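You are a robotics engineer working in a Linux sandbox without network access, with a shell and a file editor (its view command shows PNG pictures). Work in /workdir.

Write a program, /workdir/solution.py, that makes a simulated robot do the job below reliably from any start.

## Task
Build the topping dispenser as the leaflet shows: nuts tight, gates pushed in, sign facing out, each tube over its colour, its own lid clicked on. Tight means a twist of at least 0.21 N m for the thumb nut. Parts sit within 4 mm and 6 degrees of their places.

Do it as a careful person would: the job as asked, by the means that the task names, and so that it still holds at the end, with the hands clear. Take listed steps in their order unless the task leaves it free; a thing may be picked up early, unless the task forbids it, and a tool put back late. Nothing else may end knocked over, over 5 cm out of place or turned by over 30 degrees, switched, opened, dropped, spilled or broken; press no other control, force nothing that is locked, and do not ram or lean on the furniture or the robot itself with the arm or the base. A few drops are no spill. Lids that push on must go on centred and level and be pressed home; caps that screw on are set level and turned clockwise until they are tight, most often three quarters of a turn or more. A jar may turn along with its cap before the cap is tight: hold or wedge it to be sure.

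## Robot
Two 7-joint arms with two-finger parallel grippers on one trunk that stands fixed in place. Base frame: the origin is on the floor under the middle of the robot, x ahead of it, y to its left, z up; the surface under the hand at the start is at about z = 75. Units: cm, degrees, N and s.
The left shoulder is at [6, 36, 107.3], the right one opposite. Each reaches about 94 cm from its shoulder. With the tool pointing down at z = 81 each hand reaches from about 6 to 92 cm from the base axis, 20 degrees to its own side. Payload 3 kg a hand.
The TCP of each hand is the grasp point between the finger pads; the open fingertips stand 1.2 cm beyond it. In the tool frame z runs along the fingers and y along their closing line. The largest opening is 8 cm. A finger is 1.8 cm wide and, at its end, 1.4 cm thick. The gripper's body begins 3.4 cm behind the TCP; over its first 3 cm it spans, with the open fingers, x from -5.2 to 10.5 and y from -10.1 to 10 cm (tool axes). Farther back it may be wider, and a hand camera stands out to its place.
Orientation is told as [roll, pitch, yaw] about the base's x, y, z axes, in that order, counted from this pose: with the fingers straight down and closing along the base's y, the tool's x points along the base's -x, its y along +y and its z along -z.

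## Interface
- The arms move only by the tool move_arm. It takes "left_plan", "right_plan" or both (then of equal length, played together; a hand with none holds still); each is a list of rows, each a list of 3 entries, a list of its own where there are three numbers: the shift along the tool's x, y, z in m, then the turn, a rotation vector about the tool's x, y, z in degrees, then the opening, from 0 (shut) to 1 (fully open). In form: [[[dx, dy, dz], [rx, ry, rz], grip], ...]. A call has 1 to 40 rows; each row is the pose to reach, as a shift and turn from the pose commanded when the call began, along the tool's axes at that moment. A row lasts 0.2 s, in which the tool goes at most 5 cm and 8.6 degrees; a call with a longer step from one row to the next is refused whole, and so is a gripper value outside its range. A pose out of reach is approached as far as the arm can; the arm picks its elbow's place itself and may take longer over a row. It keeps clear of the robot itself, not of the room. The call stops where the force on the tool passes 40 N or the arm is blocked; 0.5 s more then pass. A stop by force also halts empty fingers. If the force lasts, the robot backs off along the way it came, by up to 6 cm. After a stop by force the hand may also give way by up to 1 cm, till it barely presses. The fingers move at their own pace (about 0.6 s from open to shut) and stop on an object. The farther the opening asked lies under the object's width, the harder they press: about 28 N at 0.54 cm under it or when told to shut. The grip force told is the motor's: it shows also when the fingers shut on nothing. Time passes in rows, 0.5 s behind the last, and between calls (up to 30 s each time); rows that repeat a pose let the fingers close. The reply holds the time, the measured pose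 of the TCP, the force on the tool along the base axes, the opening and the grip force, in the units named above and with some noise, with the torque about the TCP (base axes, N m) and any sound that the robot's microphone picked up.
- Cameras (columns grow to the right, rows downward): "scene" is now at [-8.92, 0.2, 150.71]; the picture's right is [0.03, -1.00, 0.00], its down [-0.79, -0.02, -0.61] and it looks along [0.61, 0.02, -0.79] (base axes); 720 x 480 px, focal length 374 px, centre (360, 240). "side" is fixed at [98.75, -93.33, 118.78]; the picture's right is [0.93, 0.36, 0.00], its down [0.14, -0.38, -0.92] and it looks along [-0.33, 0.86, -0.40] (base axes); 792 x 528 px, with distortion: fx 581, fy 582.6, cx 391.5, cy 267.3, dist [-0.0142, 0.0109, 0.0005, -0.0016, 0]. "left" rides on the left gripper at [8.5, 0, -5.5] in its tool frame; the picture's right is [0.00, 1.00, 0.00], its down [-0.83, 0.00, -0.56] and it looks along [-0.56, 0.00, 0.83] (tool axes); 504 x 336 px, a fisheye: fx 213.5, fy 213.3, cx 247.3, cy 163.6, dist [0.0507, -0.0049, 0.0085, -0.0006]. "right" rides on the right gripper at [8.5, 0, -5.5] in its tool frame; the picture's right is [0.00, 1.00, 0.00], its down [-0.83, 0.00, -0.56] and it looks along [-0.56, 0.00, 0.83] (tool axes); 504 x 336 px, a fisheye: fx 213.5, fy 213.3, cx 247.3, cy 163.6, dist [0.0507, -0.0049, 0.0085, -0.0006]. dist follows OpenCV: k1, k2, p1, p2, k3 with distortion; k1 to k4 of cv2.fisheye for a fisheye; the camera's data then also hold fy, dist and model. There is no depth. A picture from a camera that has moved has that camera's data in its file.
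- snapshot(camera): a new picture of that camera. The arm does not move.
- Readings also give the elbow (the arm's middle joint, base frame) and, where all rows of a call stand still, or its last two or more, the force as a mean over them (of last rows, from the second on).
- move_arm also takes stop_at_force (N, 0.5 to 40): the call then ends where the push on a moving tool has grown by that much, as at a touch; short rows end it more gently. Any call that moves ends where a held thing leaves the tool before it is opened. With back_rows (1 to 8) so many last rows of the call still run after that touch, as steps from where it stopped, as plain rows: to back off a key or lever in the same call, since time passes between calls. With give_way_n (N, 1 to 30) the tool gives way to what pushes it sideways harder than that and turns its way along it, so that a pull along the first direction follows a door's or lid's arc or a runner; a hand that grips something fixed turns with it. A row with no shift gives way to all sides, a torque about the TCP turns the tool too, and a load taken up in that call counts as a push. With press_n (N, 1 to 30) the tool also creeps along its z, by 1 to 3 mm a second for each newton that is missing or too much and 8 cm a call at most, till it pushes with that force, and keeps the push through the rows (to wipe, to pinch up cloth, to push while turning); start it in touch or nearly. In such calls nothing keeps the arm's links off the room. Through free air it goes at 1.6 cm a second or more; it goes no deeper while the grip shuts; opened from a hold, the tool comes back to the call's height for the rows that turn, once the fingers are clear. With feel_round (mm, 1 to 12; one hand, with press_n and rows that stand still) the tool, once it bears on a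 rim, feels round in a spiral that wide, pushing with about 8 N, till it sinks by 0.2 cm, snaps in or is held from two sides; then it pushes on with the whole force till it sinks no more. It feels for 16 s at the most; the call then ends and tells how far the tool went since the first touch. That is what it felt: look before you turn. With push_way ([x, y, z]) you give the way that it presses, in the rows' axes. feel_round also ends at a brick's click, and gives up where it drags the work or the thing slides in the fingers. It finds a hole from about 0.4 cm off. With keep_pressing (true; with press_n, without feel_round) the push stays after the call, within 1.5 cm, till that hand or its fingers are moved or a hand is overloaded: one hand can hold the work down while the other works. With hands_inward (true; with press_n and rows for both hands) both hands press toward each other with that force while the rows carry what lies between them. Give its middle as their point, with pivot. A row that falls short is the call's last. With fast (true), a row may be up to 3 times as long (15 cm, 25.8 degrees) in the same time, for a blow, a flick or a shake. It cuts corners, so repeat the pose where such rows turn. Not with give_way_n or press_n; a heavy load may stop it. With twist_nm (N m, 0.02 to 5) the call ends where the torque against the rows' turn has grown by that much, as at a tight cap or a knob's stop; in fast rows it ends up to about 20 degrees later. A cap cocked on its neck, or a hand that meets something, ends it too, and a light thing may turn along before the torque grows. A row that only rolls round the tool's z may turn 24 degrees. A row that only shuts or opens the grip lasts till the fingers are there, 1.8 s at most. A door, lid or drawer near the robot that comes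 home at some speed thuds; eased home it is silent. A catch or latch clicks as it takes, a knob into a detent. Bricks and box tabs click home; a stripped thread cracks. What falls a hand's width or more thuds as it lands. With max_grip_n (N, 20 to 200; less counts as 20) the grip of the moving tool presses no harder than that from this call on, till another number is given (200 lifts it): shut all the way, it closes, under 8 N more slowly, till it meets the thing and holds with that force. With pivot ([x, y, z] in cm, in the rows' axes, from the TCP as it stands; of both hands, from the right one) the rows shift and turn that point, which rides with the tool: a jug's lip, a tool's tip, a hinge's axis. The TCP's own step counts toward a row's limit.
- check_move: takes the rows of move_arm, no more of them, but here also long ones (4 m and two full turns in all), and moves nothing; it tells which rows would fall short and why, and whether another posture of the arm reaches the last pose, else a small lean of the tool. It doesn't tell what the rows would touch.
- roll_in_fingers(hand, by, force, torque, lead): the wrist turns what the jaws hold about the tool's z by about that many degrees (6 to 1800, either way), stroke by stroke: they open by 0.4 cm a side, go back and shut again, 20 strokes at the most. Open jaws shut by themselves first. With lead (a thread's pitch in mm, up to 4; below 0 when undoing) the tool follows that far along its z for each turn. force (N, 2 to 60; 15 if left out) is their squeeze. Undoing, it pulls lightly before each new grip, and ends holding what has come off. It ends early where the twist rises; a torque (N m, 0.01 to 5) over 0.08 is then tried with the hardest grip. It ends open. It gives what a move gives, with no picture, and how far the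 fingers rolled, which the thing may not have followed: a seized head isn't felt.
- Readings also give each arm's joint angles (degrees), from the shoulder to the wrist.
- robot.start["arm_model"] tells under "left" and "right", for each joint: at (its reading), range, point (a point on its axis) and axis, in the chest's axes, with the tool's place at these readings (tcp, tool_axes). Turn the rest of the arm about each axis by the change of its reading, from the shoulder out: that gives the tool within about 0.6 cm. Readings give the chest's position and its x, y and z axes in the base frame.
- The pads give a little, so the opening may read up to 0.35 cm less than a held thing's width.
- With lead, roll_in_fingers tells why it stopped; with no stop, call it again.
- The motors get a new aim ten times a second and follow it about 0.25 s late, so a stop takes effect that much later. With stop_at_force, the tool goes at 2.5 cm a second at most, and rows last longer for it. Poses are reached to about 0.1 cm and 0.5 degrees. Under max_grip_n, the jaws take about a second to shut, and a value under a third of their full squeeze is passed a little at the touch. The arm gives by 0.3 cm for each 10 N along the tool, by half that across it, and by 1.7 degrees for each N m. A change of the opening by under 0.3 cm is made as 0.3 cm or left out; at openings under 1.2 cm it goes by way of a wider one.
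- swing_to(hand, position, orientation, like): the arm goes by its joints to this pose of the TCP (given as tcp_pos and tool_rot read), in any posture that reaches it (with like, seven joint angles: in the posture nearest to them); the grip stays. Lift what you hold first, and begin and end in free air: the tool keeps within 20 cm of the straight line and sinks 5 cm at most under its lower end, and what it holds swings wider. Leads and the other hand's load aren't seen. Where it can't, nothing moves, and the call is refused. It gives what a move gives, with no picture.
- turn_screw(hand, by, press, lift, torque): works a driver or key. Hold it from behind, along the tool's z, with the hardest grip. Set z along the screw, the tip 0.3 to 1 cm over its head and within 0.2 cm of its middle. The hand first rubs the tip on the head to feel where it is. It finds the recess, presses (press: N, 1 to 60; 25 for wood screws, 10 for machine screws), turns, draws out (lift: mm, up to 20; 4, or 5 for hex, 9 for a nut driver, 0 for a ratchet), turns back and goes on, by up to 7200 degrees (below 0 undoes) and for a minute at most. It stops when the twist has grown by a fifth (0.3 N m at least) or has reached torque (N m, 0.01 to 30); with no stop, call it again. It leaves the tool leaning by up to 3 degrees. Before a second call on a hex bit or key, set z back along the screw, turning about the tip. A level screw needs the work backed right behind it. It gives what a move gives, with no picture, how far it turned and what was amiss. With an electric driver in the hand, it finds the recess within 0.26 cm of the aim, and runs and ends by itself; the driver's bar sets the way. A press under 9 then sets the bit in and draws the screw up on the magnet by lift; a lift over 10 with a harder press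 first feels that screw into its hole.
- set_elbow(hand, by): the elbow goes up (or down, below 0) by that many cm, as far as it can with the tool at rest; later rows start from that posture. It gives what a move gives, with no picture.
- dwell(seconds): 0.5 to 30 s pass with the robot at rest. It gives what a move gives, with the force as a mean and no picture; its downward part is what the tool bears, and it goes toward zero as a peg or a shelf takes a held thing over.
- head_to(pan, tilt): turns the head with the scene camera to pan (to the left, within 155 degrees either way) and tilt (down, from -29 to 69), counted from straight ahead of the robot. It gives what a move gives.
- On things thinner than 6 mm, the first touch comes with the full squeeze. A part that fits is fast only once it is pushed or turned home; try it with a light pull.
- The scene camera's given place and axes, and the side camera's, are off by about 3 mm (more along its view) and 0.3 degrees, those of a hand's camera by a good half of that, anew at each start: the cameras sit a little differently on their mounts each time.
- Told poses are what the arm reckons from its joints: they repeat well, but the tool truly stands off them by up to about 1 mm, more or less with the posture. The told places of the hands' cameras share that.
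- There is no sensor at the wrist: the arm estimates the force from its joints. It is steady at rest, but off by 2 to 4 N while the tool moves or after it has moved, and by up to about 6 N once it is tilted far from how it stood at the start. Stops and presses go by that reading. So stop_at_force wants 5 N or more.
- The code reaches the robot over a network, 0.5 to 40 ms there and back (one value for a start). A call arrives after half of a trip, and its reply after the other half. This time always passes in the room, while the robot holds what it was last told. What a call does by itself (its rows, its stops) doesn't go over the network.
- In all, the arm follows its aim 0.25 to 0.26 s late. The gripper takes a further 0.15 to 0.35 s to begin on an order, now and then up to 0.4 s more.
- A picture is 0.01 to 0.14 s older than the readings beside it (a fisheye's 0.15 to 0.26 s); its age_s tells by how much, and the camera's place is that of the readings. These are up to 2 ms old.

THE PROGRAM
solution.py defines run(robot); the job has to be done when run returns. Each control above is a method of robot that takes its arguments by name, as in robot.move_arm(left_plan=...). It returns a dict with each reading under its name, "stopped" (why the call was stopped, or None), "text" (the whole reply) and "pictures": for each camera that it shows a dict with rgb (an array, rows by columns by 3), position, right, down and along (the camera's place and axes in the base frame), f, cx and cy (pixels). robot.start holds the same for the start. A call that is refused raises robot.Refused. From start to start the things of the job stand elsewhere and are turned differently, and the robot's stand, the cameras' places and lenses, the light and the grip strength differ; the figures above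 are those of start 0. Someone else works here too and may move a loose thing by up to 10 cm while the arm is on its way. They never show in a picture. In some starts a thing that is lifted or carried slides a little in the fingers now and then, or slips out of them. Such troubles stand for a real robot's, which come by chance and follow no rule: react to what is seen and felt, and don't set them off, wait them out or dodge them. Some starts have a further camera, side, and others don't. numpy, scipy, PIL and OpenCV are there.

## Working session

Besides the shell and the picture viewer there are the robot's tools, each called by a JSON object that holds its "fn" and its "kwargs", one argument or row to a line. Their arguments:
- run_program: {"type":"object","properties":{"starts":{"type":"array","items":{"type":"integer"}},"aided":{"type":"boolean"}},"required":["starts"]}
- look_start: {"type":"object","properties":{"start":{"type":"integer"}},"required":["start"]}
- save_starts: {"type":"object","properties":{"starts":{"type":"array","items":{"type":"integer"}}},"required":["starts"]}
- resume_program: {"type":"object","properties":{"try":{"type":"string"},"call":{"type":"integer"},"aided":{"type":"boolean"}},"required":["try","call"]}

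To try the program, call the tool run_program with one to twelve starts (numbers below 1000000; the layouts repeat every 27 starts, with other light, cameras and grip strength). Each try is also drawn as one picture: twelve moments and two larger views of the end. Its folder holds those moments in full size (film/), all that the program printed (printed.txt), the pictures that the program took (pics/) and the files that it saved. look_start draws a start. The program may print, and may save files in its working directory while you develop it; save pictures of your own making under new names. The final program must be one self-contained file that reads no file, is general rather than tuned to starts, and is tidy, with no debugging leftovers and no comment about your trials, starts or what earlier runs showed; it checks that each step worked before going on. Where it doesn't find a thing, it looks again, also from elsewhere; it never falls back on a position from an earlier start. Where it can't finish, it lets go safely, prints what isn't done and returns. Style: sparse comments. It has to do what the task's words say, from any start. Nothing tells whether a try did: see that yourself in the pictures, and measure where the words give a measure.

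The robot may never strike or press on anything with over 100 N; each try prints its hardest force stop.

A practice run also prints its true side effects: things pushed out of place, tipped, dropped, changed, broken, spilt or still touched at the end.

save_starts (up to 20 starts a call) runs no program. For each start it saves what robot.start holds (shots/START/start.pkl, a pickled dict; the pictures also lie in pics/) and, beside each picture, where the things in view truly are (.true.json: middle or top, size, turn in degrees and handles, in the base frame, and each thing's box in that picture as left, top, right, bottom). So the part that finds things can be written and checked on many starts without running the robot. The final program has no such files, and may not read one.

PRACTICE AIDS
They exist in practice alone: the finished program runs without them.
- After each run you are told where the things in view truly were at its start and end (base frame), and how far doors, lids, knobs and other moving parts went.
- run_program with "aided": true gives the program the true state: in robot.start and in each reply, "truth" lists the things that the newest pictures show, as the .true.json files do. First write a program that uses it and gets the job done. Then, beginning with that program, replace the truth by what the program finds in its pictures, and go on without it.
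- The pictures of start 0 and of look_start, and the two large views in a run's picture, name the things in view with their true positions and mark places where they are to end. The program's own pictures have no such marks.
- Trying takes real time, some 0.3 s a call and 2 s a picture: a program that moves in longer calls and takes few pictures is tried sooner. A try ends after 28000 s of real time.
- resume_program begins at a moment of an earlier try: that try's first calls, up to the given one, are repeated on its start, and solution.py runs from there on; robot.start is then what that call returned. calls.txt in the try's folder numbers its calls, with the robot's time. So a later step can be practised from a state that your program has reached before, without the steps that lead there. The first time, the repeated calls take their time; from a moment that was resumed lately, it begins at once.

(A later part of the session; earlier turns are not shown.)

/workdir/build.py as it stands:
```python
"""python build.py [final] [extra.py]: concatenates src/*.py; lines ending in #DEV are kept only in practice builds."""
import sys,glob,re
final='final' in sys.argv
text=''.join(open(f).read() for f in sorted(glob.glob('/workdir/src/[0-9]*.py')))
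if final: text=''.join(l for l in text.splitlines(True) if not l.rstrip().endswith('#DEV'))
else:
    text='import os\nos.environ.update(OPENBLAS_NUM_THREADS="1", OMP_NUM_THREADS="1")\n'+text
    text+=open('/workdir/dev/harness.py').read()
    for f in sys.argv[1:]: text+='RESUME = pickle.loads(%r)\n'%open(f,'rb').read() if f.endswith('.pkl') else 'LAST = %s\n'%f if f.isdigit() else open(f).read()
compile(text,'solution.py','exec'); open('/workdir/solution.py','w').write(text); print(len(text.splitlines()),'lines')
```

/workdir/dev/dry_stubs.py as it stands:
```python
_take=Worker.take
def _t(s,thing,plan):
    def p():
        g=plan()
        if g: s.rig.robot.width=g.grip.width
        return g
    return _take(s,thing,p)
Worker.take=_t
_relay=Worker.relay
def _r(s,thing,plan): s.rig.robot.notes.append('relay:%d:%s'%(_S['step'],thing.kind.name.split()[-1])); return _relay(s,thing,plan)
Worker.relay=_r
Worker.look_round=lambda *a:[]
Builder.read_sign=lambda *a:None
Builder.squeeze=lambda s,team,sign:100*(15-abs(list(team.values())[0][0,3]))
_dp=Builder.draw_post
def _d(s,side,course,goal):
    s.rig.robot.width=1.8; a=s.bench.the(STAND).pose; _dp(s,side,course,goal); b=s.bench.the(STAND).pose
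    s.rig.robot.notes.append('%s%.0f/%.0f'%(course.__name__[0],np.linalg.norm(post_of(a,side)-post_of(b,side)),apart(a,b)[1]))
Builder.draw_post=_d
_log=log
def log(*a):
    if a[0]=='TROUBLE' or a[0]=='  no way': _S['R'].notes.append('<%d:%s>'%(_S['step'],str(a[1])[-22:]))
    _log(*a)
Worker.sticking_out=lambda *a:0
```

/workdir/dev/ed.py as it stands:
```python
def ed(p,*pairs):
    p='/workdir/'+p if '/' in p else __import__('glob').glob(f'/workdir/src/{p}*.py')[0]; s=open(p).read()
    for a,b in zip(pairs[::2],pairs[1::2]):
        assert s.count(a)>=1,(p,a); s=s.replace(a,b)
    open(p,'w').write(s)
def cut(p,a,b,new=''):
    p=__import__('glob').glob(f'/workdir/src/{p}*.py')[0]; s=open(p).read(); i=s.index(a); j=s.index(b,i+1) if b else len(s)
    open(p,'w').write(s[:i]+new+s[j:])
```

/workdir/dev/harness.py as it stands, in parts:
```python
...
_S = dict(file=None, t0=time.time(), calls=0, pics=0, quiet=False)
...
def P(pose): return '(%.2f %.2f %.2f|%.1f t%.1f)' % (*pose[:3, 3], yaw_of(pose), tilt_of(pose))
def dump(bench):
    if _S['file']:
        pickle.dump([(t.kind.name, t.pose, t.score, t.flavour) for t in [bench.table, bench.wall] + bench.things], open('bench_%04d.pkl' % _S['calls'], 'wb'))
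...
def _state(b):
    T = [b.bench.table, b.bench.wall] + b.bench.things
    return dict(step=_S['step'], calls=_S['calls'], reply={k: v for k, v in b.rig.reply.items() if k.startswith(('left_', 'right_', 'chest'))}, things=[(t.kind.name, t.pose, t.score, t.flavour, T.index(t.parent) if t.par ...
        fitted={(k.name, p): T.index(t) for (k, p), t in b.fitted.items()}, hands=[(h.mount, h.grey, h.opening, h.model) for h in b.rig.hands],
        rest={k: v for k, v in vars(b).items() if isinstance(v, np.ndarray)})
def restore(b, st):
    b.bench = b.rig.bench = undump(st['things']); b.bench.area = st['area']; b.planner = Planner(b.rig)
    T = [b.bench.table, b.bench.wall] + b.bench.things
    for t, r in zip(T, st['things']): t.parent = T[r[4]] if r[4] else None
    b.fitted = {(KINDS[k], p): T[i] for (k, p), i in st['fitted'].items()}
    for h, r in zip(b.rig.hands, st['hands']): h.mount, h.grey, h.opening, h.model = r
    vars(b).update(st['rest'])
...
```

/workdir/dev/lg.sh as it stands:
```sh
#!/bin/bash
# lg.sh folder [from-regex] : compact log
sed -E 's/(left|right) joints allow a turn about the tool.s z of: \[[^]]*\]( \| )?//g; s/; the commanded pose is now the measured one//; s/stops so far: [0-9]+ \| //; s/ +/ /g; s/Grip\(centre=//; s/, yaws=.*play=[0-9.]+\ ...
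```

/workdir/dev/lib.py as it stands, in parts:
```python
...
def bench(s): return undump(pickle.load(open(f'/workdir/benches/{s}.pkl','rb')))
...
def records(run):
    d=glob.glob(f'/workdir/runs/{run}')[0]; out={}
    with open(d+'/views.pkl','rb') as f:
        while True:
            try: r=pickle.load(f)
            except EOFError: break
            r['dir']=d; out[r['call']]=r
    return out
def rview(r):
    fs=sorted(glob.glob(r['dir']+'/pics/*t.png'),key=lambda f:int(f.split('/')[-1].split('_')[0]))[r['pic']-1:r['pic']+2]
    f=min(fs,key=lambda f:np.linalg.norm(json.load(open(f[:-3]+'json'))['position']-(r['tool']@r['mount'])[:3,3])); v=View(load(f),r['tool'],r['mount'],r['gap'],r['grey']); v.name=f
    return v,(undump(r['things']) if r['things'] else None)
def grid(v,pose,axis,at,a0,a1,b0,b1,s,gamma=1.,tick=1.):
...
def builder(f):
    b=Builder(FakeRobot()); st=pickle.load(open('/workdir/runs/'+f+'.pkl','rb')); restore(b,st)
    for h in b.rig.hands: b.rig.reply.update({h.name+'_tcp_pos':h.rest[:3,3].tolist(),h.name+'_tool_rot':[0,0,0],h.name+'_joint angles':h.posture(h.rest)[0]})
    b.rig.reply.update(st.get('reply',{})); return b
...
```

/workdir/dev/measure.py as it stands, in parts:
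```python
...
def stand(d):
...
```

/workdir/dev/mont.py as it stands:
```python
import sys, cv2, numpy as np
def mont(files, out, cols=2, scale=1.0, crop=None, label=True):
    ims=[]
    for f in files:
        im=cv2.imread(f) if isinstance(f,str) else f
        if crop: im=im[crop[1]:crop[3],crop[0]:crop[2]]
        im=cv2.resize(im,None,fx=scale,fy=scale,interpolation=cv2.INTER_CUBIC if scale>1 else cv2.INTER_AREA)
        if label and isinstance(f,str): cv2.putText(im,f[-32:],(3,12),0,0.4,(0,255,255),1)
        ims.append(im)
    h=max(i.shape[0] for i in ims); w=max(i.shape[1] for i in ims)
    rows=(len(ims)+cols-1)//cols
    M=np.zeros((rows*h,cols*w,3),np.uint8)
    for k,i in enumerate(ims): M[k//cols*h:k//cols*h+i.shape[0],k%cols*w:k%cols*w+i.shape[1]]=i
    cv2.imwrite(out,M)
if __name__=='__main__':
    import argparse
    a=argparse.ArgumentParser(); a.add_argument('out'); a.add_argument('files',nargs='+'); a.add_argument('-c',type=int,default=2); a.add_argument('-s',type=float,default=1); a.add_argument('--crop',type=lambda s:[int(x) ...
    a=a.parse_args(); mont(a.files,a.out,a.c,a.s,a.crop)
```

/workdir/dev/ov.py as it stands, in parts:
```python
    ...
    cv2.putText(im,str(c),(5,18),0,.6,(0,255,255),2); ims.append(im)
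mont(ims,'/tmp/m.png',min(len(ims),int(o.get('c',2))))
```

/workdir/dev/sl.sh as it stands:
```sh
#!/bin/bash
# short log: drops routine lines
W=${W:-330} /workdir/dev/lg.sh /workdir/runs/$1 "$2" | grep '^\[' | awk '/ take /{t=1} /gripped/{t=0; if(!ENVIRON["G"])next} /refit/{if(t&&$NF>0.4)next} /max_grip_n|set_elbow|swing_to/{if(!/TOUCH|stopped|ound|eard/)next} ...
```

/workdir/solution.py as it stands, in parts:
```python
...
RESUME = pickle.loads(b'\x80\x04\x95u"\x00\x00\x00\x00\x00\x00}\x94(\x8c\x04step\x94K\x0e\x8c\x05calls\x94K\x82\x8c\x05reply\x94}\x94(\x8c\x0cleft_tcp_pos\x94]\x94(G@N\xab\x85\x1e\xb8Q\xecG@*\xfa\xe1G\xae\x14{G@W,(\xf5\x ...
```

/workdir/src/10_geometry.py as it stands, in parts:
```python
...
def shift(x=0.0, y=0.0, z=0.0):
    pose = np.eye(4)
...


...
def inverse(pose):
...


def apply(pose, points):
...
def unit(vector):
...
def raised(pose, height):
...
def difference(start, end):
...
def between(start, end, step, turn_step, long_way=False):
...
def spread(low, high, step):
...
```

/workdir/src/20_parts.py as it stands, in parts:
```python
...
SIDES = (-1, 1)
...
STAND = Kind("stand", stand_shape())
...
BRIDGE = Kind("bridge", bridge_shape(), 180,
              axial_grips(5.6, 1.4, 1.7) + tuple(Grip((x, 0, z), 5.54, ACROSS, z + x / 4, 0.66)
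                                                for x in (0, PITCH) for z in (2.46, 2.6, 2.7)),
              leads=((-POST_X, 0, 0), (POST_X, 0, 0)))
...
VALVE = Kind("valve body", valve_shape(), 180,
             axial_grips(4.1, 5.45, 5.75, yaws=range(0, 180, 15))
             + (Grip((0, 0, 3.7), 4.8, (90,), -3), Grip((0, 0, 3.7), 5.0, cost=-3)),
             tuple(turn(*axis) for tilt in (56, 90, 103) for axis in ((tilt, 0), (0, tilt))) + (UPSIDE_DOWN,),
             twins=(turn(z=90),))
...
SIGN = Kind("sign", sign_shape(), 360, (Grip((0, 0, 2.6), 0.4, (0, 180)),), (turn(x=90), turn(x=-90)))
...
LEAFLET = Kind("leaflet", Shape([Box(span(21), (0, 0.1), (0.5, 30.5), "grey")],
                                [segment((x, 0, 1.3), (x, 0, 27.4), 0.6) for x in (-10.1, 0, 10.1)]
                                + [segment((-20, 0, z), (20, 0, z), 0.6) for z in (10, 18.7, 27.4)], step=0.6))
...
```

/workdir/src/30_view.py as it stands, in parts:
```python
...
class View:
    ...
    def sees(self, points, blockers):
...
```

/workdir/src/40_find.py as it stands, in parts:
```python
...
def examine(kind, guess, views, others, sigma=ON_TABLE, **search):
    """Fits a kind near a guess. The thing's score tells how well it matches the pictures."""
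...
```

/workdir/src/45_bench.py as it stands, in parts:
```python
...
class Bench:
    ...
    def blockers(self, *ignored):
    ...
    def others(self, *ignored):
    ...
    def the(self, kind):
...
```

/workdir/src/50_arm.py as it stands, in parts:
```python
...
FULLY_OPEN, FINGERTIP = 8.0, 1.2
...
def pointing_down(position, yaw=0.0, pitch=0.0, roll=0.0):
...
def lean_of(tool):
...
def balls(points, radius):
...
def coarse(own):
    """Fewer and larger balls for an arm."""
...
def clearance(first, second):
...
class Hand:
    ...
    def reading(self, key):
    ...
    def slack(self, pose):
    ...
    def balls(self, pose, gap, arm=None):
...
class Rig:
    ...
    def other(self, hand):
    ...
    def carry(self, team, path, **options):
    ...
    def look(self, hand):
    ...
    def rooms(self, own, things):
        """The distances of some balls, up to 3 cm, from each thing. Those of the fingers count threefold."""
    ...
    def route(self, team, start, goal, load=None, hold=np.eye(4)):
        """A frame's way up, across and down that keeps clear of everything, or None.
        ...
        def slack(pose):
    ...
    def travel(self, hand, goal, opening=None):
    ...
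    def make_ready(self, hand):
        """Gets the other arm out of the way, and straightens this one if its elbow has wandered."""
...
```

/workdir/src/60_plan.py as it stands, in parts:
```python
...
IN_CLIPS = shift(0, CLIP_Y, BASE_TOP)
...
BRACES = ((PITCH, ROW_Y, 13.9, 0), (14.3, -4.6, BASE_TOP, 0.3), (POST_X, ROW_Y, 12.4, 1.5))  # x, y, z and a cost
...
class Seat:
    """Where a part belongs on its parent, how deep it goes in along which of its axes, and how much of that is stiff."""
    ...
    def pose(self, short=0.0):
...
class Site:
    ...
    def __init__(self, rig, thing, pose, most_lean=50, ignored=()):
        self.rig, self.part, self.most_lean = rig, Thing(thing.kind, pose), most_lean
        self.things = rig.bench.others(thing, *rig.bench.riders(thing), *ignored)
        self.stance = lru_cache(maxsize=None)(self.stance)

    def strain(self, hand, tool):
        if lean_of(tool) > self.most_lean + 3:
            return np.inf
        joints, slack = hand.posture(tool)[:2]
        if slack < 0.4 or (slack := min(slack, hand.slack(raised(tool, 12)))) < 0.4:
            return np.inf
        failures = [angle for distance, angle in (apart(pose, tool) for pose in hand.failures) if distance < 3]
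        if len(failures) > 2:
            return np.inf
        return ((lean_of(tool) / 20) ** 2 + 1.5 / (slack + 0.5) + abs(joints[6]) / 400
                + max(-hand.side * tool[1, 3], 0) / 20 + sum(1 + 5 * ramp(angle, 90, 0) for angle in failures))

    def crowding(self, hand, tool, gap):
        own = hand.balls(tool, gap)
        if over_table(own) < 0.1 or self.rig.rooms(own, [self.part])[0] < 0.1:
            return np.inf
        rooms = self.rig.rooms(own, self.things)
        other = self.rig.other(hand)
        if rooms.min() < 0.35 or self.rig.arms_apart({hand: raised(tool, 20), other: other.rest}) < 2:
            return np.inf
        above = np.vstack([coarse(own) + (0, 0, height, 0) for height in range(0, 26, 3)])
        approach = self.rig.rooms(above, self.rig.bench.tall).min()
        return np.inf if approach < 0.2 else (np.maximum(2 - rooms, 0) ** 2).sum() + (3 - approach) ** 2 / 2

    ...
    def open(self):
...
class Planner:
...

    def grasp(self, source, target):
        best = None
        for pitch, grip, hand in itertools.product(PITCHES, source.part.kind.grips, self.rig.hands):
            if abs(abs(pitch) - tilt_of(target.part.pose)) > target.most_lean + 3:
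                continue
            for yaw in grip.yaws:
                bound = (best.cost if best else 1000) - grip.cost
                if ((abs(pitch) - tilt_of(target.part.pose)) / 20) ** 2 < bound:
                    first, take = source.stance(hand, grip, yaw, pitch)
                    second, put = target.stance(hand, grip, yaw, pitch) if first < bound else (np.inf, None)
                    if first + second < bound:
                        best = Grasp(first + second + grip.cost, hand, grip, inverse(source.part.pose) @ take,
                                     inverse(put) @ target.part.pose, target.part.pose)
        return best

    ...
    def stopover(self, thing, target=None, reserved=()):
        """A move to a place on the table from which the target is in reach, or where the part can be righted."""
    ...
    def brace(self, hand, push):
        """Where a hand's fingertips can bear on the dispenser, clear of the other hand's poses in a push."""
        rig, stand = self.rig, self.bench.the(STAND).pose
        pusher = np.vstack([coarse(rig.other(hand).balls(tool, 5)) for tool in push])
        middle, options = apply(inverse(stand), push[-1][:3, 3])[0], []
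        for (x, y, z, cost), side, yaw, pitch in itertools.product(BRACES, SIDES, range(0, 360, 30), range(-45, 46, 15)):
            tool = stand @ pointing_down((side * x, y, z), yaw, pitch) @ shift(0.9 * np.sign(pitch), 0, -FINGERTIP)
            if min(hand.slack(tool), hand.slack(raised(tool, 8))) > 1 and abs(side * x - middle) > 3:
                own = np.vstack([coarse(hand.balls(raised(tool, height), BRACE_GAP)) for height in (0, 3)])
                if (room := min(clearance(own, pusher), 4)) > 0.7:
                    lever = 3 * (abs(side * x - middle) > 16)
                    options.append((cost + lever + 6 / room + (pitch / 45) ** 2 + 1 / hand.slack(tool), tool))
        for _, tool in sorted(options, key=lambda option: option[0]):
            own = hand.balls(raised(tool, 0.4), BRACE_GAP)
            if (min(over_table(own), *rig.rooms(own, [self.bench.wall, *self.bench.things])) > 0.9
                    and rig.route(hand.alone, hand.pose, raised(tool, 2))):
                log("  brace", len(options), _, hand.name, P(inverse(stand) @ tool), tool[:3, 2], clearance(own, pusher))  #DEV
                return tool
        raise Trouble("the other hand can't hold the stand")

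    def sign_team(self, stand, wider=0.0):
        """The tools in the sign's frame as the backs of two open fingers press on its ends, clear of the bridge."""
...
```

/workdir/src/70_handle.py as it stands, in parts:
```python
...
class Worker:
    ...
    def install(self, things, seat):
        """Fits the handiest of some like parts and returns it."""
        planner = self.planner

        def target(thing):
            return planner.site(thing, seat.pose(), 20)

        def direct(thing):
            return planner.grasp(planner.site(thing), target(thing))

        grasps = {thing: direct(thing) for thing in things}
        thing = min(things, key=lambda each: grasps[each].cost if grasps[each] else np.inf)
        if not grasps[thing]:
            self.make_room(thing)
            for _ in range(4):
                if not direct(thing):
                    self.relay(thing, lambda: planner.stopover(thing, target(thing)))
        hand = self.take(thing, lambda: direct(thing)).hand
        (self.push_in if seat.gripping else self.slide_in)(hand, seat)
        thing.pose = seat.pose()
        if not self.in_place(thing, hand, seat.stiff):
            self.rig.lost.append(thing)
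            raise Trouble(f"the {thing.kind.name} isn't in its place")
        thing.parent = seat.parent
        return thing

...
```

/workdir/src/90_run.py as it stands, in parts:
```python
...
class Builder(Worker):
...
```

```bash
cd /workdir && cat > /tmp/a.py <<'EOF'
exec(open('/workdir/dev/lib.py').read())
import collections
B=builder(sys.argv[1]); rig=B.rig; b=B.bench; stand=b.the(STAND).pose
print(P(b.the(STAND).pose),P(b.the(LEAFLET).pose))
T=[b.wall,*b.things]
for hand in rig.hands:
    cand=[]
    for (x,y,z,cost),side,yaw,pitch in itertools.product(BRACES,SIDES,range(0,360,30),range(-60,61,15)):
        tool=stand@pointing_down((side*x,y,z+.4),yaw,pitch)@shift(0.9*np.sign(pitch),0,-FINGERTIP)
        if hand.slack(tool)>1:
            own=hand.balls(tool,1.5); r=rig.rooms(own,T)
            cand.append((side*x,yaw,pitch,coarse(own),r.min(),T[r.argmin()].kind.name))
    print(hand.name,len(cand),collections.Counter((abs(c[0]),c[5] if c[4]<.9 else 'ok') for c in cand))
    for k in (-1,0,1):
      seat=Seat(B.fitted[VALVE,k],shift(0,-.65,2.72),5.03,axis=(0,1,0))
      for yaw,pitch in ((90,0),(270,0)):
        H=pointing_down((0,-3.4,2),yaw,pitch); s,e=seat.pose(6.5)@H,seat.pose(-.5)@H
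        o=rig.other(hand); push=np.vstack([coarse(o.balls(t,5)) for t in [raised(s,6),s,*between(s,e,3.6,5)]])
        res=sorted([(round(clearance(c[3],push),1),*c[:3]) for c in cand if c[4]>.9])[::-1]
        print('   ',k,yaw,[next((tuple(map(float,r)) for r in res if abs(r[1])==x),None) for x,*_ in BRACES])
EOF
python /tmp/a.py 026_start20/state_14
```

```text
(61.75 5.86 75.00|86.3 t0.0) (43.43 14.04 75.00|92.7 t30.0)
left 344 Counter({(7.6, 'ok'): 115, (14.0, 'ok'): 108, (14.3, 'bridge'): 41, (14.3, 'valve body'): 28, (14.3, 'stand'): 20, (14.0, 'valve body'): 12, (7.6, 'valve body'): 8, (7.6, 'bridge'): 3, (14.3, 'rack'): 3, (14.3, 'ok'): 3, (14.3, 'thumb nut'): 2, (14.0, 'bridge'): 1})
    -1 90 [(3.7, 7.6, 0.0, 60.0), (7.5, 14.3, 330.0, 45.0), (10.2, 14.0, 180.0, -60.0)]
    -1 270 [(3.2, 7.6, 0.0, 60.0), (7.5, 14.3, 330.0, 45.0), (9.8, 14.0, 180.0, -60.0)]
    0 90 [(-0.9, 7.6, 0.0, 60.0), (0.3, 14.3, 330.0, 45.0), (3.7, 14.0, 180.0, -60.0)]
    0 270 [(-1.0, 7.6, 0.0, 45.0), (0.3, 14.3, 330.0, 45.0), (2.7, 14.0, 180.0, -60.0)]
    1 90 [(-2.9, 7.6, 0.0, 60.0), (-4.0, 14.3, 330.0, 45.0), (-0.9, 14.0, 180.0, -60.0)]
    1 270 [(-3.3, 7.6, 0.0, 60.0), (-4.0, 14.3, 330.0, 45.0), (-0.8, 14.0, 180.0, -60.0)]
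right 274 Counter({(7.6, 'ok'): 98, (14.0, 'ok'): 92, (14.3, 'bridge'): 28, (14.3, 'valve body'): 23, (14.3, 'stand'): 10, (14.0, 'valve body'): 10, (7.6, 'valve body'): 5, (7.6, 'bridge'): 2, (14.3, 'sign'): 2, (14.3, 'ok'): 2, (14.3, 'crumb tray'): 1, (14.0, 'leaflet'): 1})
    -1 90 [(-1.1, 7.6, 60.0, 60.0), (-3.8, -14.3, 210.0, 45.0), (-1.4, -14.0, 0.0, -45.0)]
    -1 270 [(-1.1, 7.6, 60.0, 60.0), (-3.8, -14.3, 210.0, 45.0), (-1.3, -14.0, 210.0, 60.0)]
    0 90 [(-1.0, 7.6, 60.0, 60.0), (0.6, -14.3, 210.0, 45.0), (3.0, -14.0, 0.0, -45.0)]
    0 270 [(-0.9, 7.6, 60.0, 45.0), (0.6, -14.3, 210.0, 45.0), (2.4, -14.0, 0.0, -45.0)]
    1 90 [(1.6, -7.6, 0.0, -30.0), (7.0, -14.3, 210.0, 45.0), (9.7, -14.0, 0.0, -45.0)]
    1 270 [(1.6, -7.6, 0.0, -30.0), (7.0, -14.3, 210.0, 45.0), (9.3, -14.0, 0.0, -45.0)]
```

```bash
cd /workdir && cat > /tmp/e.py <<'EOF'
exec(open('/workdir/dev/ed.py').read())
ed('60','''        self.stance = lru_cache(maxsize=None)(self.stance)
''','''        self.hands, self.stance = rig.hands, lru_cache(maxsize=None)(self.stance)
''','''        if lean_of(tool) > self.most_lean + 3:
            return np.inf
        joints''','''        if lean_of(tool) > self.most_lean + 3 or hand not in self.hands:
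            return np.inf
        joints''','''    def grasp(self, source, target):''','''    def target(self, thing, seat):
        site = self.site(thing, seat.pose(), 20)
        if seat.gripping:  # the other hand needs room at its own end of the stand
            site.hands = [hand for hand in site.hands if hand.side * (seat.pose() - self.bench.the(BRIDGE).pose)[1, 3] > -2]
        return site

    def grasp(self, source, target):''','range(-45, 46, 15)','range(-60, 61, 15)')
cut('70','        def target(thing):','        def direct(thing)')
ed('70','planner.site(thing), target(thing))','planner.site(thing), planner.target(thing, seat))','planner.stopover(thing, target(thing))','planner.stopover(thing, planner.target(thing, seat))')
EOF
python /tmp/e.py && LAST=16 timeout 500 python dev/dry.py 026_start20/state_14 -v 2>&1| grep -v "shove\|gripped" | cut -c1-200 | tail -20
```

```text
    if n[0]!='-': B=dry(n)
                    ~~~^^^
  File "/workdir/dev/dry.py", line 51, in dry
    try: B.persist(step)
         ~~~~~~~~~^^^^^^
  File "/workdir/src/90_run.py", line 202, in persist
    return step()
  File "/workdir/src/90_run.py", line 168, in fit
    self.fitted[kind, place] = self.install(loose, Seat(parent, shift(*offset), depth, **options))
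                               ~~~~~~~~~~~~^^^^^^^^^^^^^^^^^^^^^^^^^^^^^^^^^^^^^^^^^^^^^^^^^^^^^^^
  File "/workdir/src/70_handle.py", line 360, in install
    (self.push_in if seat.gripping else self.slide_in)(hand, seat)
    ~~~~~~~~~~~~~~~~~~~~~~~~~~~~~~~~~~~~~~~~~~~~~~~~~~^^^^^^^^^^^^
  File "/workdir/src/70_handle.py", line 271, in push_in
    self.aim(hand, seat)
    ~~~~~~~~^^^^^^^^^^^^
  File "/workdir/src/70_handle.py", line 204, in aim
    if (views[-1].sees(parent.surface(100), self.bench.blockers(parent)).mean() > 0.25
        ^^^^^^^^^^^^^^
AttributeError: 'NoneType' object has no attribute 'sees'
```

```bash
cd /workdir && echo "Rig.look=lambda s,h:type('V',(),dict(sees=lambda *a:np.zeros(1)))()" >> dev/dry_stubs.py;  LAST=16 timeout 500 python dev/dry.py 026_start20/state_14 -v 2>&1| grep -v "shove\|gripped" | cut -c1-200 | tail -20
```

```text
STEP 14 slide gate
 take slide gate (66.20 60.93 75.00|-81.3 t0.0) left Grip(centre=(0, -2.52, 2.4), width=1.35, yaws=(0, 180), cost=0.5, play=1.6) lean 10 2.82
 take slide gate (78.39 2.23 75.00|150.0 t0.0) right Grip(centre=(0, -2.9, 2.0), width=2.8, yaws=(90, 270), cost=0.0, play=1.6) lean 20 6.06
  brace 60 3.45 left (7.81 0.70 15.38|-0.0 t135.0) [-0.05 -0.71 -0.71] 3.27
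  braced [ 0.   0.   0.4 -0.   0.   0. ] [-0.4  0.3 -1.3]
HIT valve body -0.22 0.30 2.80 [('install', 360), ('push_in', 271), ('aim', 207), ('move', 221)]
  seated [0. 0. 0. 0. 0. 0.] 1.00
STEP 15 slide gate
 take slide gate (69.78 40.59 75.00|-133.8 t0.0) left Grip(centre=(0, -3.4, 2.0), width=2.8, yaws=(90, 270), cost=1.5, play=1.6) lean 0 2.36
  brace 6 6.61 right (-14.21 0.70 13.88|-180.0 t135.0) [ 0.05  0.71 -0.71] 2.40
  braced [ 0.   0.   0.4 -0.   0.   0. ] [ 0.3 -1.2  2.9]
  seated [0. 0. 0. 0. 0. 0.] 1.00
STEP 16 slide gate
 take slide gate (83.00 34.07 75.00|165.0 t0.0) left Grip(centre=(0, -3.4, 2.0), width=2.8, yaws=(90, 270), cost=1.5, play=1.6) lean 0 2.46
  brace 56 6.05 right (-14.41 -4.78 3.08|60.0 t135.0) [-0.59  0.39 -0.71] 7.13
  braced [ 0.  -0.   0.4  0.   0.  -0. ] [ 0.3 -1.2  2.9]
  seated [0. 0. 0. 0. 0. 0.] 1.00
026_start20/state_14 ok calls 119 rows 655 42s relay:14:gate !14:valve body-0.2
```

```bash
cd /workdir && cat > /tmp/e.py <<'EOF'
exec(open('/workdir/dev/ed.py').read())
ed('60','''        self.hands, self.stance = rig.hands, lru_cache(maxsize=None)(self.stance)
''','''        self.hands, self.run_up = rig.hands, [np.zeros(3)]
        self.stance = lru_cache(maxsize=None)(self.stance)
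''','''        rooms = self.rig.rooms(own, self.things)
        other''','''        own = np.vstack([own + (*offset, 0) for offset in self.run_up])
        rooms = self.rig.rooms(own, self.things)
        other''','''        if seat.gripping:  # the other hand needs room at its own end of the stand
            site.hands = [hand for hand in site.hands if hand.side * (seat.pose() - self.bench.the(BRIDGE).pose)[1, 3] > -2]
''','''        if seat.gripping:  # the other hand needs room at its own end of the stand
            offset = (seat.pose() - self.bench.the(BRIDGE).pose)[1, 3]
            site.hands = [hand for hand in site.hands if hand.side * offset > -2]
            site.run_up = np.outer(spread(-seat.depth - 1, 0, 2.1), seat.way)
''')
EOF
python /tmp/e.py && LAST=14 timeout 500 python dev/dry.py 026_start20/state_14 -v 2>&1| grep -v "shove\|gripped" | cut -c1-200 | tail -20
cat > dev/p_sign.py <<'EOF'
SKIP=(2,3,4,5,7,8,9,10,17,18,19,20,21,22,23,24,25)
def _lower(self,team,sign,goal):
    rig=self.rig
    rig.carry(team,between(sign.pose,raised(sign.pose,2),.4,5)+rig.route(team,raised(sign.pose,2),raised(goal,3),sign))
    for h in (3,2.2,1.6):
        rig.carry(team,[raised(goal,h)]*3); sign.pose=raised(goal,h); [rig.look(hand) for hand in team]
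    _S['step']=40; self.offsets=np.array(list(team.values())); pickle.dump(_state(self),open('state_40.pkl','wb')); log('HOVER'); raise KeyError
Builder.lower_sign=_lower
_fs=Builder.fit_sign
def _fit_sign(self):
    rig=self.rig; st=self.bench.the(STAND).pose
    if not _S.get('close'):
      _S['close']=1
      for hand in rig.hands:
        rig.make_ready(hand)
        for y,z,p in ((-13,4.5,0),(-14,3,-15)):
            rig.travel(hand,st@pointing_down((8.3*hand.side,y,z),-90,p),8.); rig.look(hand); log('closeup')
    _fs(self)
Builder.fit_sign=_fit_sign
EOF
python build.py dev/p_sign.py runs/026_start20/state_14.pkl
```

```text
STEP 14 slide gate
 take slide gate (66.20 60.93 75.00|-81.3 t0.0) left Grip(centre=(0, -2.52, 2.4), width=1.35, yaws=(0, 180), cost=0.5, play=1.6) lean 10 3.83
 take slide gate (78.39 2.23 75.00|-120.0 t0.0) right Grip(centre=(0, -3.4, 2.0), width=2.8, yaws=(90, 270), cost=1.5, play=1.6) lean 10 5.12
  brace 72 3.23 left (7.81 0.70 15.38|-0.0 t135.0) [-0.05 -0.71 -0.71] 3.47
  braced [ 0.   0.   0.4 -0.   0.   0. ] [-0.4  0.3 -1.3]
  seated [0. 0. 0. 0. 0. 0.] 1.00
026_start20/state_14 ok calls 49 rows 292 36s relay:14:gate !14:valve body-0.1
2354 lines
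```

{"fn": "resume_program", "kwargs": {
  "try": "026_start20",
  "call": 130
}}

```text
start 20: the program ran to its end; ended at 698 s after 245 calls; force stops 0; side effects: td sign is still touched; picture: runs/032_start20/film.png
truly, at the start (base frame, cm): dispenser stand middle [61.7, 5.9, 80.9], turned 86.0 degrees; crumb tray middle [85.5, -11.4, 75.8], turned -5.0 degrees; dispenser bridge middle [49.6, 9.0, 75.8], turned 90.0 degrees; topping sign middle [63.8, -22.4, 76.9], turned 110.0 degrees; topping cup middle [51.3, -16.3, 76.6], turned 160.0 degrees; valve body middle [58.0, 31.2, 78.3], turned 90.0 degrees; slide gate middle [66.2, 60.9, 76.3], turned -81.0 degrees; chocolate chip tube middle [48.4, 58.9, 79.6], turned -172.0 degrees; topping cup middle [60.5, -44.6, 76.6], turned 173.0 degrees; valve body middle [78.7, 23.1, 77.7], turned -106.0 degrees; slide gate middle [83.0, 34.1, 76.3], turned 165.0 degrees; sprinkle tube middle [50.0, 31.2, 80.3], turned 90.0 degrees; topping cup middle [31.7, -37.4, 76.6], turned 137.0 degrees; valve body middle [69.8, 50.1, 77.7], turned 60.0 degrees; slide gate middle [69.7, 40.6, 76.3], turned -134.0 degrees; pistachio tube middle [40.2, 40.6, 79.6], turned 118.0 degrees
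truly, at the end (base frame, cm): dispenser stand middle [61.6, 5.9, 80.9], turned 87.0 degrees; crumb tray middle [85.5, -11.4, 75.8], turned -5.0 degrees; dispenser bridge middle [60.8, 5.9, 85.2], turned -93.0 degrees; topping sign middle [66.5, 5.6, 79.5], turned 86.0 degrees; topping cup middle [51.3, -16.3, 76.6], turned 160.0 degrees; valve body middle [61.3, 13.5, 86.2], turned 86.0 degrees; slide gate middle [61.1, -1.7, 87.4], turned 86.0 degrees; chocolate chip tube middle [48.4, 58.9, 79.6], turned -172.0 degrees; topping cup middle [60.5, -44.6, 76.6], turned 173.0 degrees; valve body middle [60.9, 5.9, 86.2], turned 87.0 degrees; slide gate middle [62.0, 13.4, 87.4], turned 86.0 degrees; sprinkle tube middle [50.0, 31.2, 80.3], turned 90.0 degrees; topping cup middle [31.7, -37.4, 76.6], turned 137.0 degrees; valve body middle [60.4, -1.7, 86.2], turned -94.0 degrees; slide gate middle [61.5, 5.9, 87.4], turned 87.0 degrees; pistachio tube middle [40.2, 40.6, 79.6], turned 118.0 degrees
m.values())); pickle.dump(_state(self),open('state_40.pkl','wb')); log('HOVER'); raise KeyError
                                                                                                                                  ^^^^^^^^^^^^^^
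KeyError
```

```bash
cd /workdir; W=230 dev/sl.sh 032_start20 | cut -c1-200 | head -130
```

```text
[130] STEP 14 slide gate
[130] take slide gate (66.20 60.93 75.00|-81.3) left (0, -2.52, 2.4) lean 10 3.83
[143] hold [-.02 -.01] .65 gap 1.36
[147] take slide gate (78.39 2.23 75.00|-120.0) right (0, -3.4, 2.0) lean 10 5.12
[162] brace 72 3.24 left (7.81 .70 15.38|-.0 t135.0) [-.05 -.71 -.71] 3.49
[166] {'press_n': 25, 'keep_pressing': True, 'push_way': [.71, -.0, .71]} left [61.66, 13.73, 90.38] F [-4.3, .7, 26.0] gap 1.48 
[166] braced [ .1 .03 0 0 -.07 .11] [-4.3 .7 26. ]
[168] hold [.06 .02] .64 gap 2.75
[168] refit valve body (60.52 -1.75 83.40|86.3) [-.03 .03 0 0 0 -.11] .62
[170] hold [0 .] .66 gap 2.75
[170] refit valve body (60.52 -1.75 83.40|86.2) [0 .01 0 0 0 -.13] .62
[176] shove 4.95 [ .01 -.04 .03 -.2 ] [-1.1 0 1.6] [-3.9 .8 25.8]
[177] shove 4.45 [-.03 -.09 .05 .1 ] [2.4 .2 2.6] [-4.2 .8 26.1]
[178] shove 3.96 [-.03 -.15 .11 0 ] [5.5 1.3 3.6] [-4.9 1.1 26.2]
[179] shove 3.46 [-.03 .01 .06 -.1 ] [5.9 .1 3. ] [-4.8 1. 26.2]
[180] shove 2.97 [0 -.01 -.02 .1 ] [ 5.1 -.5 4.1] [-4.6 .9 26.1]
[181] shove 2.47 [0 .03 0 -.2 ] [ 5.6 -1.5 3. ] [-4.6 1. 26.2]
[182] shove 1.98 [-.01 -.12 .01 -.1 ] [ 5.6 -1.9 3.5] [-4.7 1. 26.3]
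[183] shove 1.48 [-.02 .08 .02 -.1 ] [ 5. -.8 3. ] [-4.6 1.2 25.9]
[184] shove .99 [ 0 -.07 -.01 .2 ] [ 4.9 -1.6 4.7] [-3.9 .7 24. ]
[185] shove .49 [ .02 .06 0 .3 ] [ 5.5 -1.2 4.1] [-3.7 .5 23.6]
[186] shove -.00 [ .04 .04 -.03 -.3 ] [ 5.3 -2.2 5.8] [-3.4 .9 23.3]
[187] shove -.50 [ .01 -.32 .06 -.4 ] [11.8 -.7 4.3] [-4. 1.1 24. ]
[191] refit valve body (60.51 -1.72 83.40|85.7) [-.01 .03 0 0 0 -.48] .53
[191] sticks out [-.02 -.03 0 0 0 -.17] .49
[193] seated [ .05 -.04 -.09 -.24 .35 .3 ] .56
[193] STEP 15 slide gate
[193] take slide gate (69.78 40.59 75.00|-133.8) left (0, -3.4, 2.0) lean 0 2.36
[207] brace 6 6.55 right (-14.21 .70 13.88|-180.0 t135.0) [ .05 .71 -.71] 2.42
[213] settle .08 .06
[214] {'press_n': 25, 'keep_pressing': True, 'push_way': [.71, -.0, .71]} right [60.15, -8.28, 87.09] F [-4.9, -1.5, 25.3] gap 1.51 
[214] braced [ .03 -.01 -1.79 .5 -.03 .14] [-4.9 -1.5 25.3]
[216] hold [0 .01] .59 SLID [-.05 .01 .01 0 -1.38 0 ] .62 SLID [-.16 .02 .07 -.28 -1.44 .02] .58 gap 2.75
[218] hold [-.02 .01] .75 gap 2.75
[218] refit valve body (61.04 5.82 83.40|86.5) [.02 .02 0 0 0 .11] .53
[224] settle .08 .08
[225] shove 5.00 [ .01 .03 0 .08] [-1.1 1.8 -.8] [-4.7 -1.4 25.5]
[226] shove 4.50 [ .06 -.07 .05 .08] [ 3.1 1.4 -.3] [-4.8 -1.4 25.4]
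[227] shove 4.00 [ .02 -.2 .1 -.12] [6.5 1.2 1.6] [-5.1 -1.6 25.6]
[228] shove 3.50 [ .04 -.08 .04 -.12] [9.8 1.3 2.8] [-5.2 -1.6 25.7]
[229] shove 3.00 [ .03 .02 .04 -.02] [9.1 .7 .1] [-4.9 -1.6 25.5]
[230] shove 2.50 [ .02 -.05 .02 -.22] [10.2 -.9 3.3] [-5.1 -1.5 25.6]
[231] shove 2.00 [ .03 0 .03 -.12] [10.7 3. 2.2] [-5. -1.6 25.7]
[232] shove 1.50 [-.01 .06 .02 .18] [10.9 2.1 3.7] [-5. -2.2 25.6]
[233] shove 1.00 [ .03 -.02 .03 .18] [10.5 2.7 3.4] [-4.9 -1.6 25.7]
[234] shove .50 [-.01 -.01 .04 .18] [11.7 1.1 3.5] [-4.9 -1.6 25.7]
[235] shove .00 [0 -.12 .02 -.02] [10.6 1. 5.4] [-5. -1.6 25.7]
[236] shove -.50 [ .02 -.22 .04 -.72] [15.5 1.7 4.8] [-5.4 -1.8 25.9]
[240] refit valve body (61.06 5.87 83.40|86.8) [.01 .04 0 0 0 .24] .62
[240] sticks out [-.01 -.03 0 0 0 -.12] .61
[242] seated [-.02 .01 0 -.03 .34 -.61] .65
[242] STEP 16 slide gate
[242] take slide gate (83.00 34.07 75.00|165.0) left (0, -3.4, 2.0) lean 0 2.46
[256] brace 56 6.06 right (-14.41 -4.78 3.08|60.0 t135.0) [-.59 .39 -.71] 7.18
[261] {'press_n': 25, 'keep_pressing': True, 'push_way': [-.71, -.0, .71]} right [65.59, -8.75, 78.09] F [-10.2, -2.0, 24.5] gap 1.56 
[261] braced [ .01 .07 .01 0 0 .14] [-10.2 -2. 24.5]
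[263] hold [.02 0 ] .69 gap 2.81
[263] refit valve body (61.50 13.41 83.40|86.3) [ 0 .02 0 0 0 -.12] .67
[265] hold [-.01 0 ] .74 gap 2.81
[265] refit valve body (61.49 13.42 83.40|86.3) [-.01 .01 0 0 0 -.01] .64
[271] settle .08 .04
[272] shove 4.99 [-.01 0 .02 .2 ] [ 2. -.3 .9] [-10 -1.7 24.5]
[273] shove 4.49 [ .06 -.14 .03 -.6 ] [3.3 .5 1.4] [-10.2 -2. 24.6]
[274] shove 3.99 [ .04 -.21 .12 0 ] [8.5 1.5 2.4] [-11.1 -2.4 25.8]
[275] shove 3.49 [ .03 -.09 .13 0 ] [13.3 1.1 3.8] [-10.4 -1.9 24.8]
[276] shove 2.99 [0 0 .01 -.1 ] [12.7 1.5 3.5] [-10.4 -1.8 24.6]
[277] shove 2.49 [ .03 .02 .04 -.1 ] [14.7 .4 4.8] [-10.6 -1.8 25.3]
[278] shove 1.99 [ .05 -.05 .01 0 ] [13.8 2.2 7.3] [-10.5 -2. 25. ]
[279] shove 1.50 [.03 .02 .04 0 ] [12.4 1.4 4.5] [-10.4 -2. 24.8]
[280] shove 1.00 [ .01 -.07 -.01 0 ] [13.1 4.2 6.1] [-10.5 -2. 25. ]
[281] shove .50 [.04 .05 .02 0 ] [14.2 3.3 5.3] [-10.3 -2. 24.7]
[282] shove -.00 [ .01 -.08 .02 0 ] [14.6 4.6 5.6] [-10.6 -2.3 24.9]
[283] shove -.50 [ .01 -.09 .05 -.4 ] [16.3 4.1 5.4] [-7.3 -.3 24.9]
[287] refit valve body (61.21 13.60 83.40|86.0) [-.28 .18 0 0 0 -.31] .60
[287] sticks out [-.02 .11 0 0 0 -.12] .41
[289] seated [ .08 -.07 .06 .52 2.62 -.65] .44
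[289] STEP 26 sign
[292] TROUBLE the left hand has no free way
[304] refit stand (61.64 5.88 75.00|86.8) [-.11 .02 0 0 0 .51] .55
[304] refit bridge (60.82 5.88 84.40|86.8) [-.1 .06 0 0 0 -.16] .52
[319] refit stand (61.63 5.90 75.00|86.8) [-.01 .02 0 0 0 .01] .60
[319] refit bridge (60.83 6.02 84.40|86.8) [ .02 .13 0 0 0 -.03] .58
[326] refit sign holder (63.85 -22.38 75.00|-70.1) [-.03 0 0 0 0 -.16] .50
[326] labels [np.float64(-.5121488585406301), np.float64(0.0)]
[326] take sign holder (63.85 -22.38 75.00|109.9) right (0, 0, 2.2) lean 15 2.81
[331] refit sign holder (63.81 -22.40 75.00|109.7) [-.04 -.03 0 0 0 -.23] .39
[343] hold [.01 .05] .52 gap 1.80
[354] refit sign holder (39.46 -30.75 75.00|75.0) [ .1 -.03 0 0 0 -.02] .45
[354] labels [np.float64(-.0017930748441563624), np.float64(-.6075512221662818)]
[359] refit sign (39.53 -30.76 75.60|75.1) [ 0 0 0 0 0 .] .56
[361] squeeze .50 .51 [8.01, 7.96]
[362] squeeze .20 1.07 [8.01, 7.96]
[363] squeeze 0 5.50 [7.96, 7.91]
[364] squeeze -.10 8.29 [7.91, 7.85]
[375] HOVER
[375] Traceback (most recent call last):
[375] end; cpu 54.75
```

```bash
cd /workdir && cat > /tmp/a.py <<'EOF'
exec(open('/workdir/dev/lib.py').read())
R=records('032_start20'); cs=[c for c in R if c>360]; print(cs)
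b=rview(R[cs[-1]])[1]; st=b.the(STAND)
rows=[]
for sd in (1,-1):
    p=apply(st.pose,(sd*8.3,-4.9,2.85)); L=[]
    for c in R:
        if c<290: continue
        eye=(R[c]['tool']@R[c]['mount'])[:3,3]; d=np.linalg.norm(eye-p)
        if d<30:
            v,bb=rview(R[c])
            if v.sees(p[None],bb.blockers(bb.the(STAND),bb.the(SIGN)))[0]: L.append((c,d,v,unit(apply(inverse(st.pose),eye)-(sd*8.3,-4.9,2.85))))
    L=sorted([l for l in L if l[0]<360],key=lambda l:l[1]*(1+abs(l[3][1])))[:2]+[l for l in L if l[0]>360][::2]
    for c,d,v,u in L:
        im=grid(v,st.pose,'z',2.8,sd*8.3-2,sd*8.3+2,-7.5,-3.2,90,.5,.5); cv2.putText(im,'%d %.0f %s'%(c,d,u),(5,30),0,.5,(0,255,255)); rows.append(im)
mont(rows,'/tmp/m.png',4)
for a,c in zip(cs[::2],cs[1::2]):
    vs=[rview(R[k])[0] for k in (a,c)]; b=rview(R[a])[1]; st,sg=b.the(STAND),b.the(SIGN)
    for z in (.2,0):
        s2=examine(STAND,st.pose,vs,b.others(st),(.3,.3,z,0,0,1),reach=15,starts=100)
        g2=examine(SIGN,sg.pose,vs,b.others(sg),(.3,.3,z,5,5,1),reach=15,starts=100)
        print('stand',difference(st.pose,s2.pose),'%.2f'%s2.score,'sign',difference(sg.pose,g2.pose),'%.2f'%g2.score)
EOF
python /tmp/a.py
```

```text
[368, 369, 371, 372, 374, 375]
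stand [-0.07  0.   -0.03  0.    0.    0.07] 0.53 sign [ 0.09  0.04 -0.03 -0.3  -7.01 -0.24] 0.64
stand [-0.02  0.    0.    0.    0.    0.07] 0.53 sign [ 0.17  0.05  0.   -0.22 -4.44 -0.05] 0.62
stand [-0.06 -0.01 -0.05  0.    0.    0.04] 0.55 sign [-0.68  0.18 -0.26 -0.55 -7.96 -0.25] 0.67
stand [ 0.01 -0.01  0.    0.    0.    0.04] 0.55 sign [-0.19 -0.13  0.    0.35  6.31 -0.33] 0.66
stand [-0.01  0.02 -0.03  0.    0.   -0.03] 0.55 sign [-0.74 -0.21 -0.32 -0.44 -8.09 -0.87] 0.68
stand [0.05 0.02 0.   0.   0.   0.  ] 0.55 sign [-0.09  0.01  0.    0.5   8.11 -0.69] 0.68
```

View /tmp/m.png

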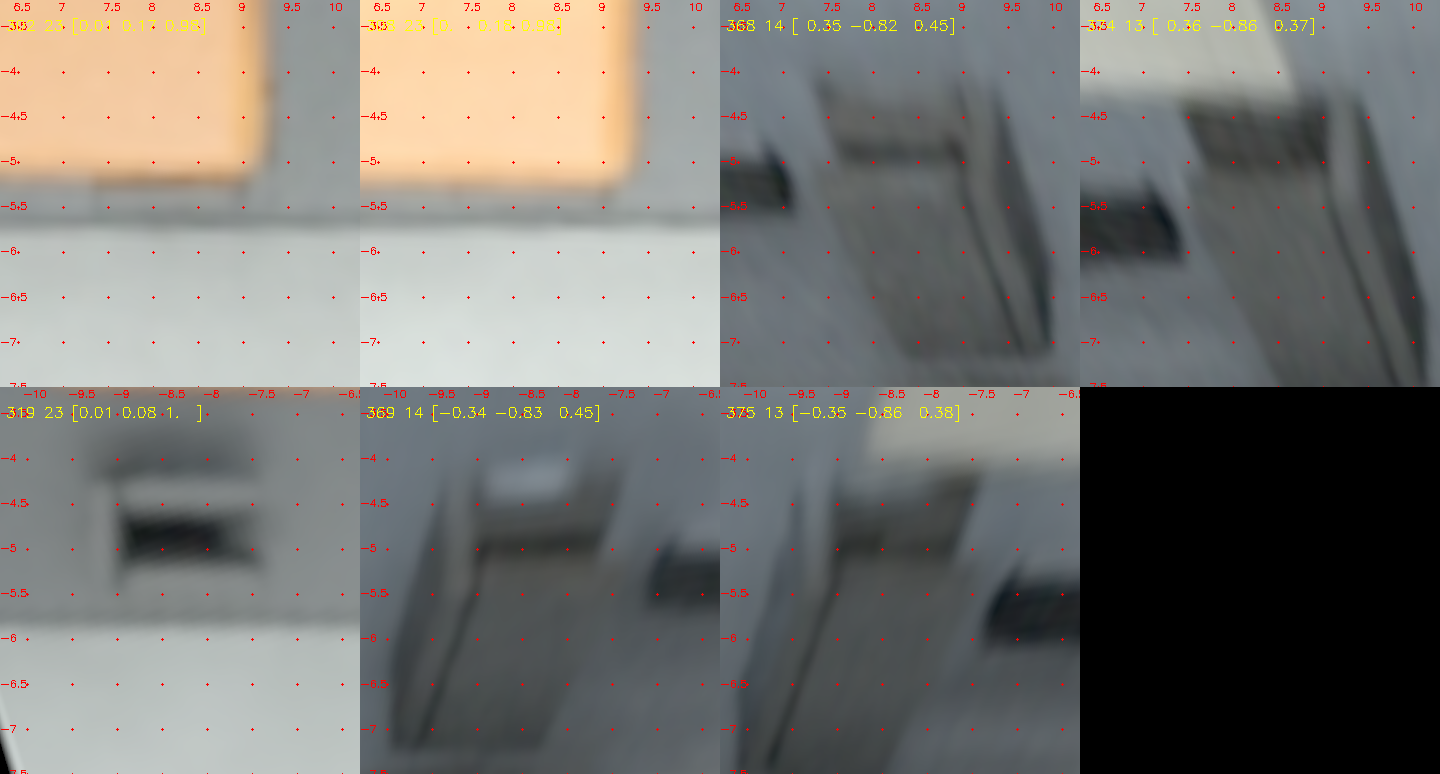

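```bash
cd /workdir && cat > dev/p_sign2.py <<'EOF'
def practice(robot):
    b=Builder(robot); restore(b,RESUME); rig=b.rig; pl=b.planner
    team=dict(zip(rig.hands,b.offsets)); goal=b.bench.the(STAND).pose@IN_CLIPS; sign=b.bench.the(SIGN)
    def rep(n,look=False):
        tr=''
        if look:
            [rig.look(h) for h in team]; tr=[(t['name'][-6:],t['centre'],t['tilt'],t['foot_top_z']) for t in rig.reply['truth'] if 'sign' in t['name']]
        log(n,*[x for h,o in team.items() for x in (apply(inverse(goal),h.pose[:3,3])-o[:3,3],h.reading('contact_force'))],tr)
    rep('start',1)
    for h in np.arange(1.45,-.3,-.15):
        rig.carry(team,[raised(goal,h)]*3); rep('%.2f'%h,1)
        if max(x.reading('contact_force')[2] for x in team)>14: break
    rig.carry(pl.sign_team(b.bench.the(STAND).pose,1),[raised(goal,h)]*3); rep('open',1)
EOF
python build.py dev/p_sign2.py runs/032_start20/state_40.pkl
```

```text
2348 lines
```

{"fn": "resume_program", "kwargs": {
  "try": "032_start20",
  "call": 375,
  "aided": true
}}

```text
start 20: the program ran to its end; ended at 726 s after 41 calls; force stops 0; side effects: td stand is still touched; picture: runs/033_start20/film.png
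truly, at the start (base frame, cm): dispenser stand middle [61.7, 5.9, 80.9], turned 86.0 degrees; crumb tray middle [85.5, -11.4, 75.8], turned -5.0 degrees; dispenser bridge middle [49.6, 9.0, 75.8], turned 90.0 degrees; topping sign middle [63.8, -22.4, 76.9], turned 110.0 degrees; topping cup middle [51.3, -16.3, 76.6], turned 160.0 degrees; valve body middle [58.0, 31.2, 78.3], turned 90.0 degrees; slide gate middle [66.2, 60.9, 76.3], turned -81.0 degrees; chocolate chip tube middle [48.4, 58.9, 79.6], turned -172.0 degrees; topping cup middle [60.5, -44.6, 76.6], turned 173.0 degrees; valve body middle [78.7, 23.1, 77.7], turned -106.0 degrees; slide gate middle [83.0, 34.1, 76.3], turned 165.0 degrees; sprinkle tube middle [50.0, 31.2, 80.3], turned 90.0 degrees; topping cup middle [31.7, -37.4, 76.6], turned 137.0 degrees; valve body middle [69.8, 50.1, 77.7], turned 60.0 degrees; slide gate middle [69.7, 40.6, 76.3], turned -134.0 degrees; pistachio tube middle [40.2, 40.6, 79.6], turned 118.0 degrees
truly, at the end (base frame, cm): dispenser stand middle [61.6, 5.9, 80.9], turned 87.0 degrees; crumb tray middle [85.5, -11.4, 75.8], turned -5.0 degrees; dispenser bridge middle [60.8, 5.9, 85.2], turned -93.0 degrees; topping sign middle [66.4, 5.6, 77.9], turned 87.0 degrees; topping cup middle [51.3, -16.3, 76.6], turned 160.0 degrees; valve body middle [61.3, 13.5, 86.2], turned 86.0 degrees; slide gate middle [61.1, -1.7, 87.4], turned 86.0 degrees; chocolate chip tube middle [48.4, 58.9, 79.6], turned -172.0 degrees; topping cup middle [60.5, -44.6, 76.6], turned 173.0 degrees; valve body middle [60.9, 5.9, 86.2], turned 87.0 degrees; slide gate middle [62.0, 13.4, 87.4], turned 86.0 degrees; sprinkle tube middle [50.0, 31.2, 80.3], turned 90.0 degrees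; topping cup middle [31.7, -37.4, 76.6], turned 137.0 degrees; valve body middle [60.4, -1.7, 86.2], turned -94.0 degrees; slide gate middle [61.6, 5.9, 87.4], turned 87.0 degrees; pistachio tube middle [40.2, 40.6, 79.6], turned 118.0 degrees
```

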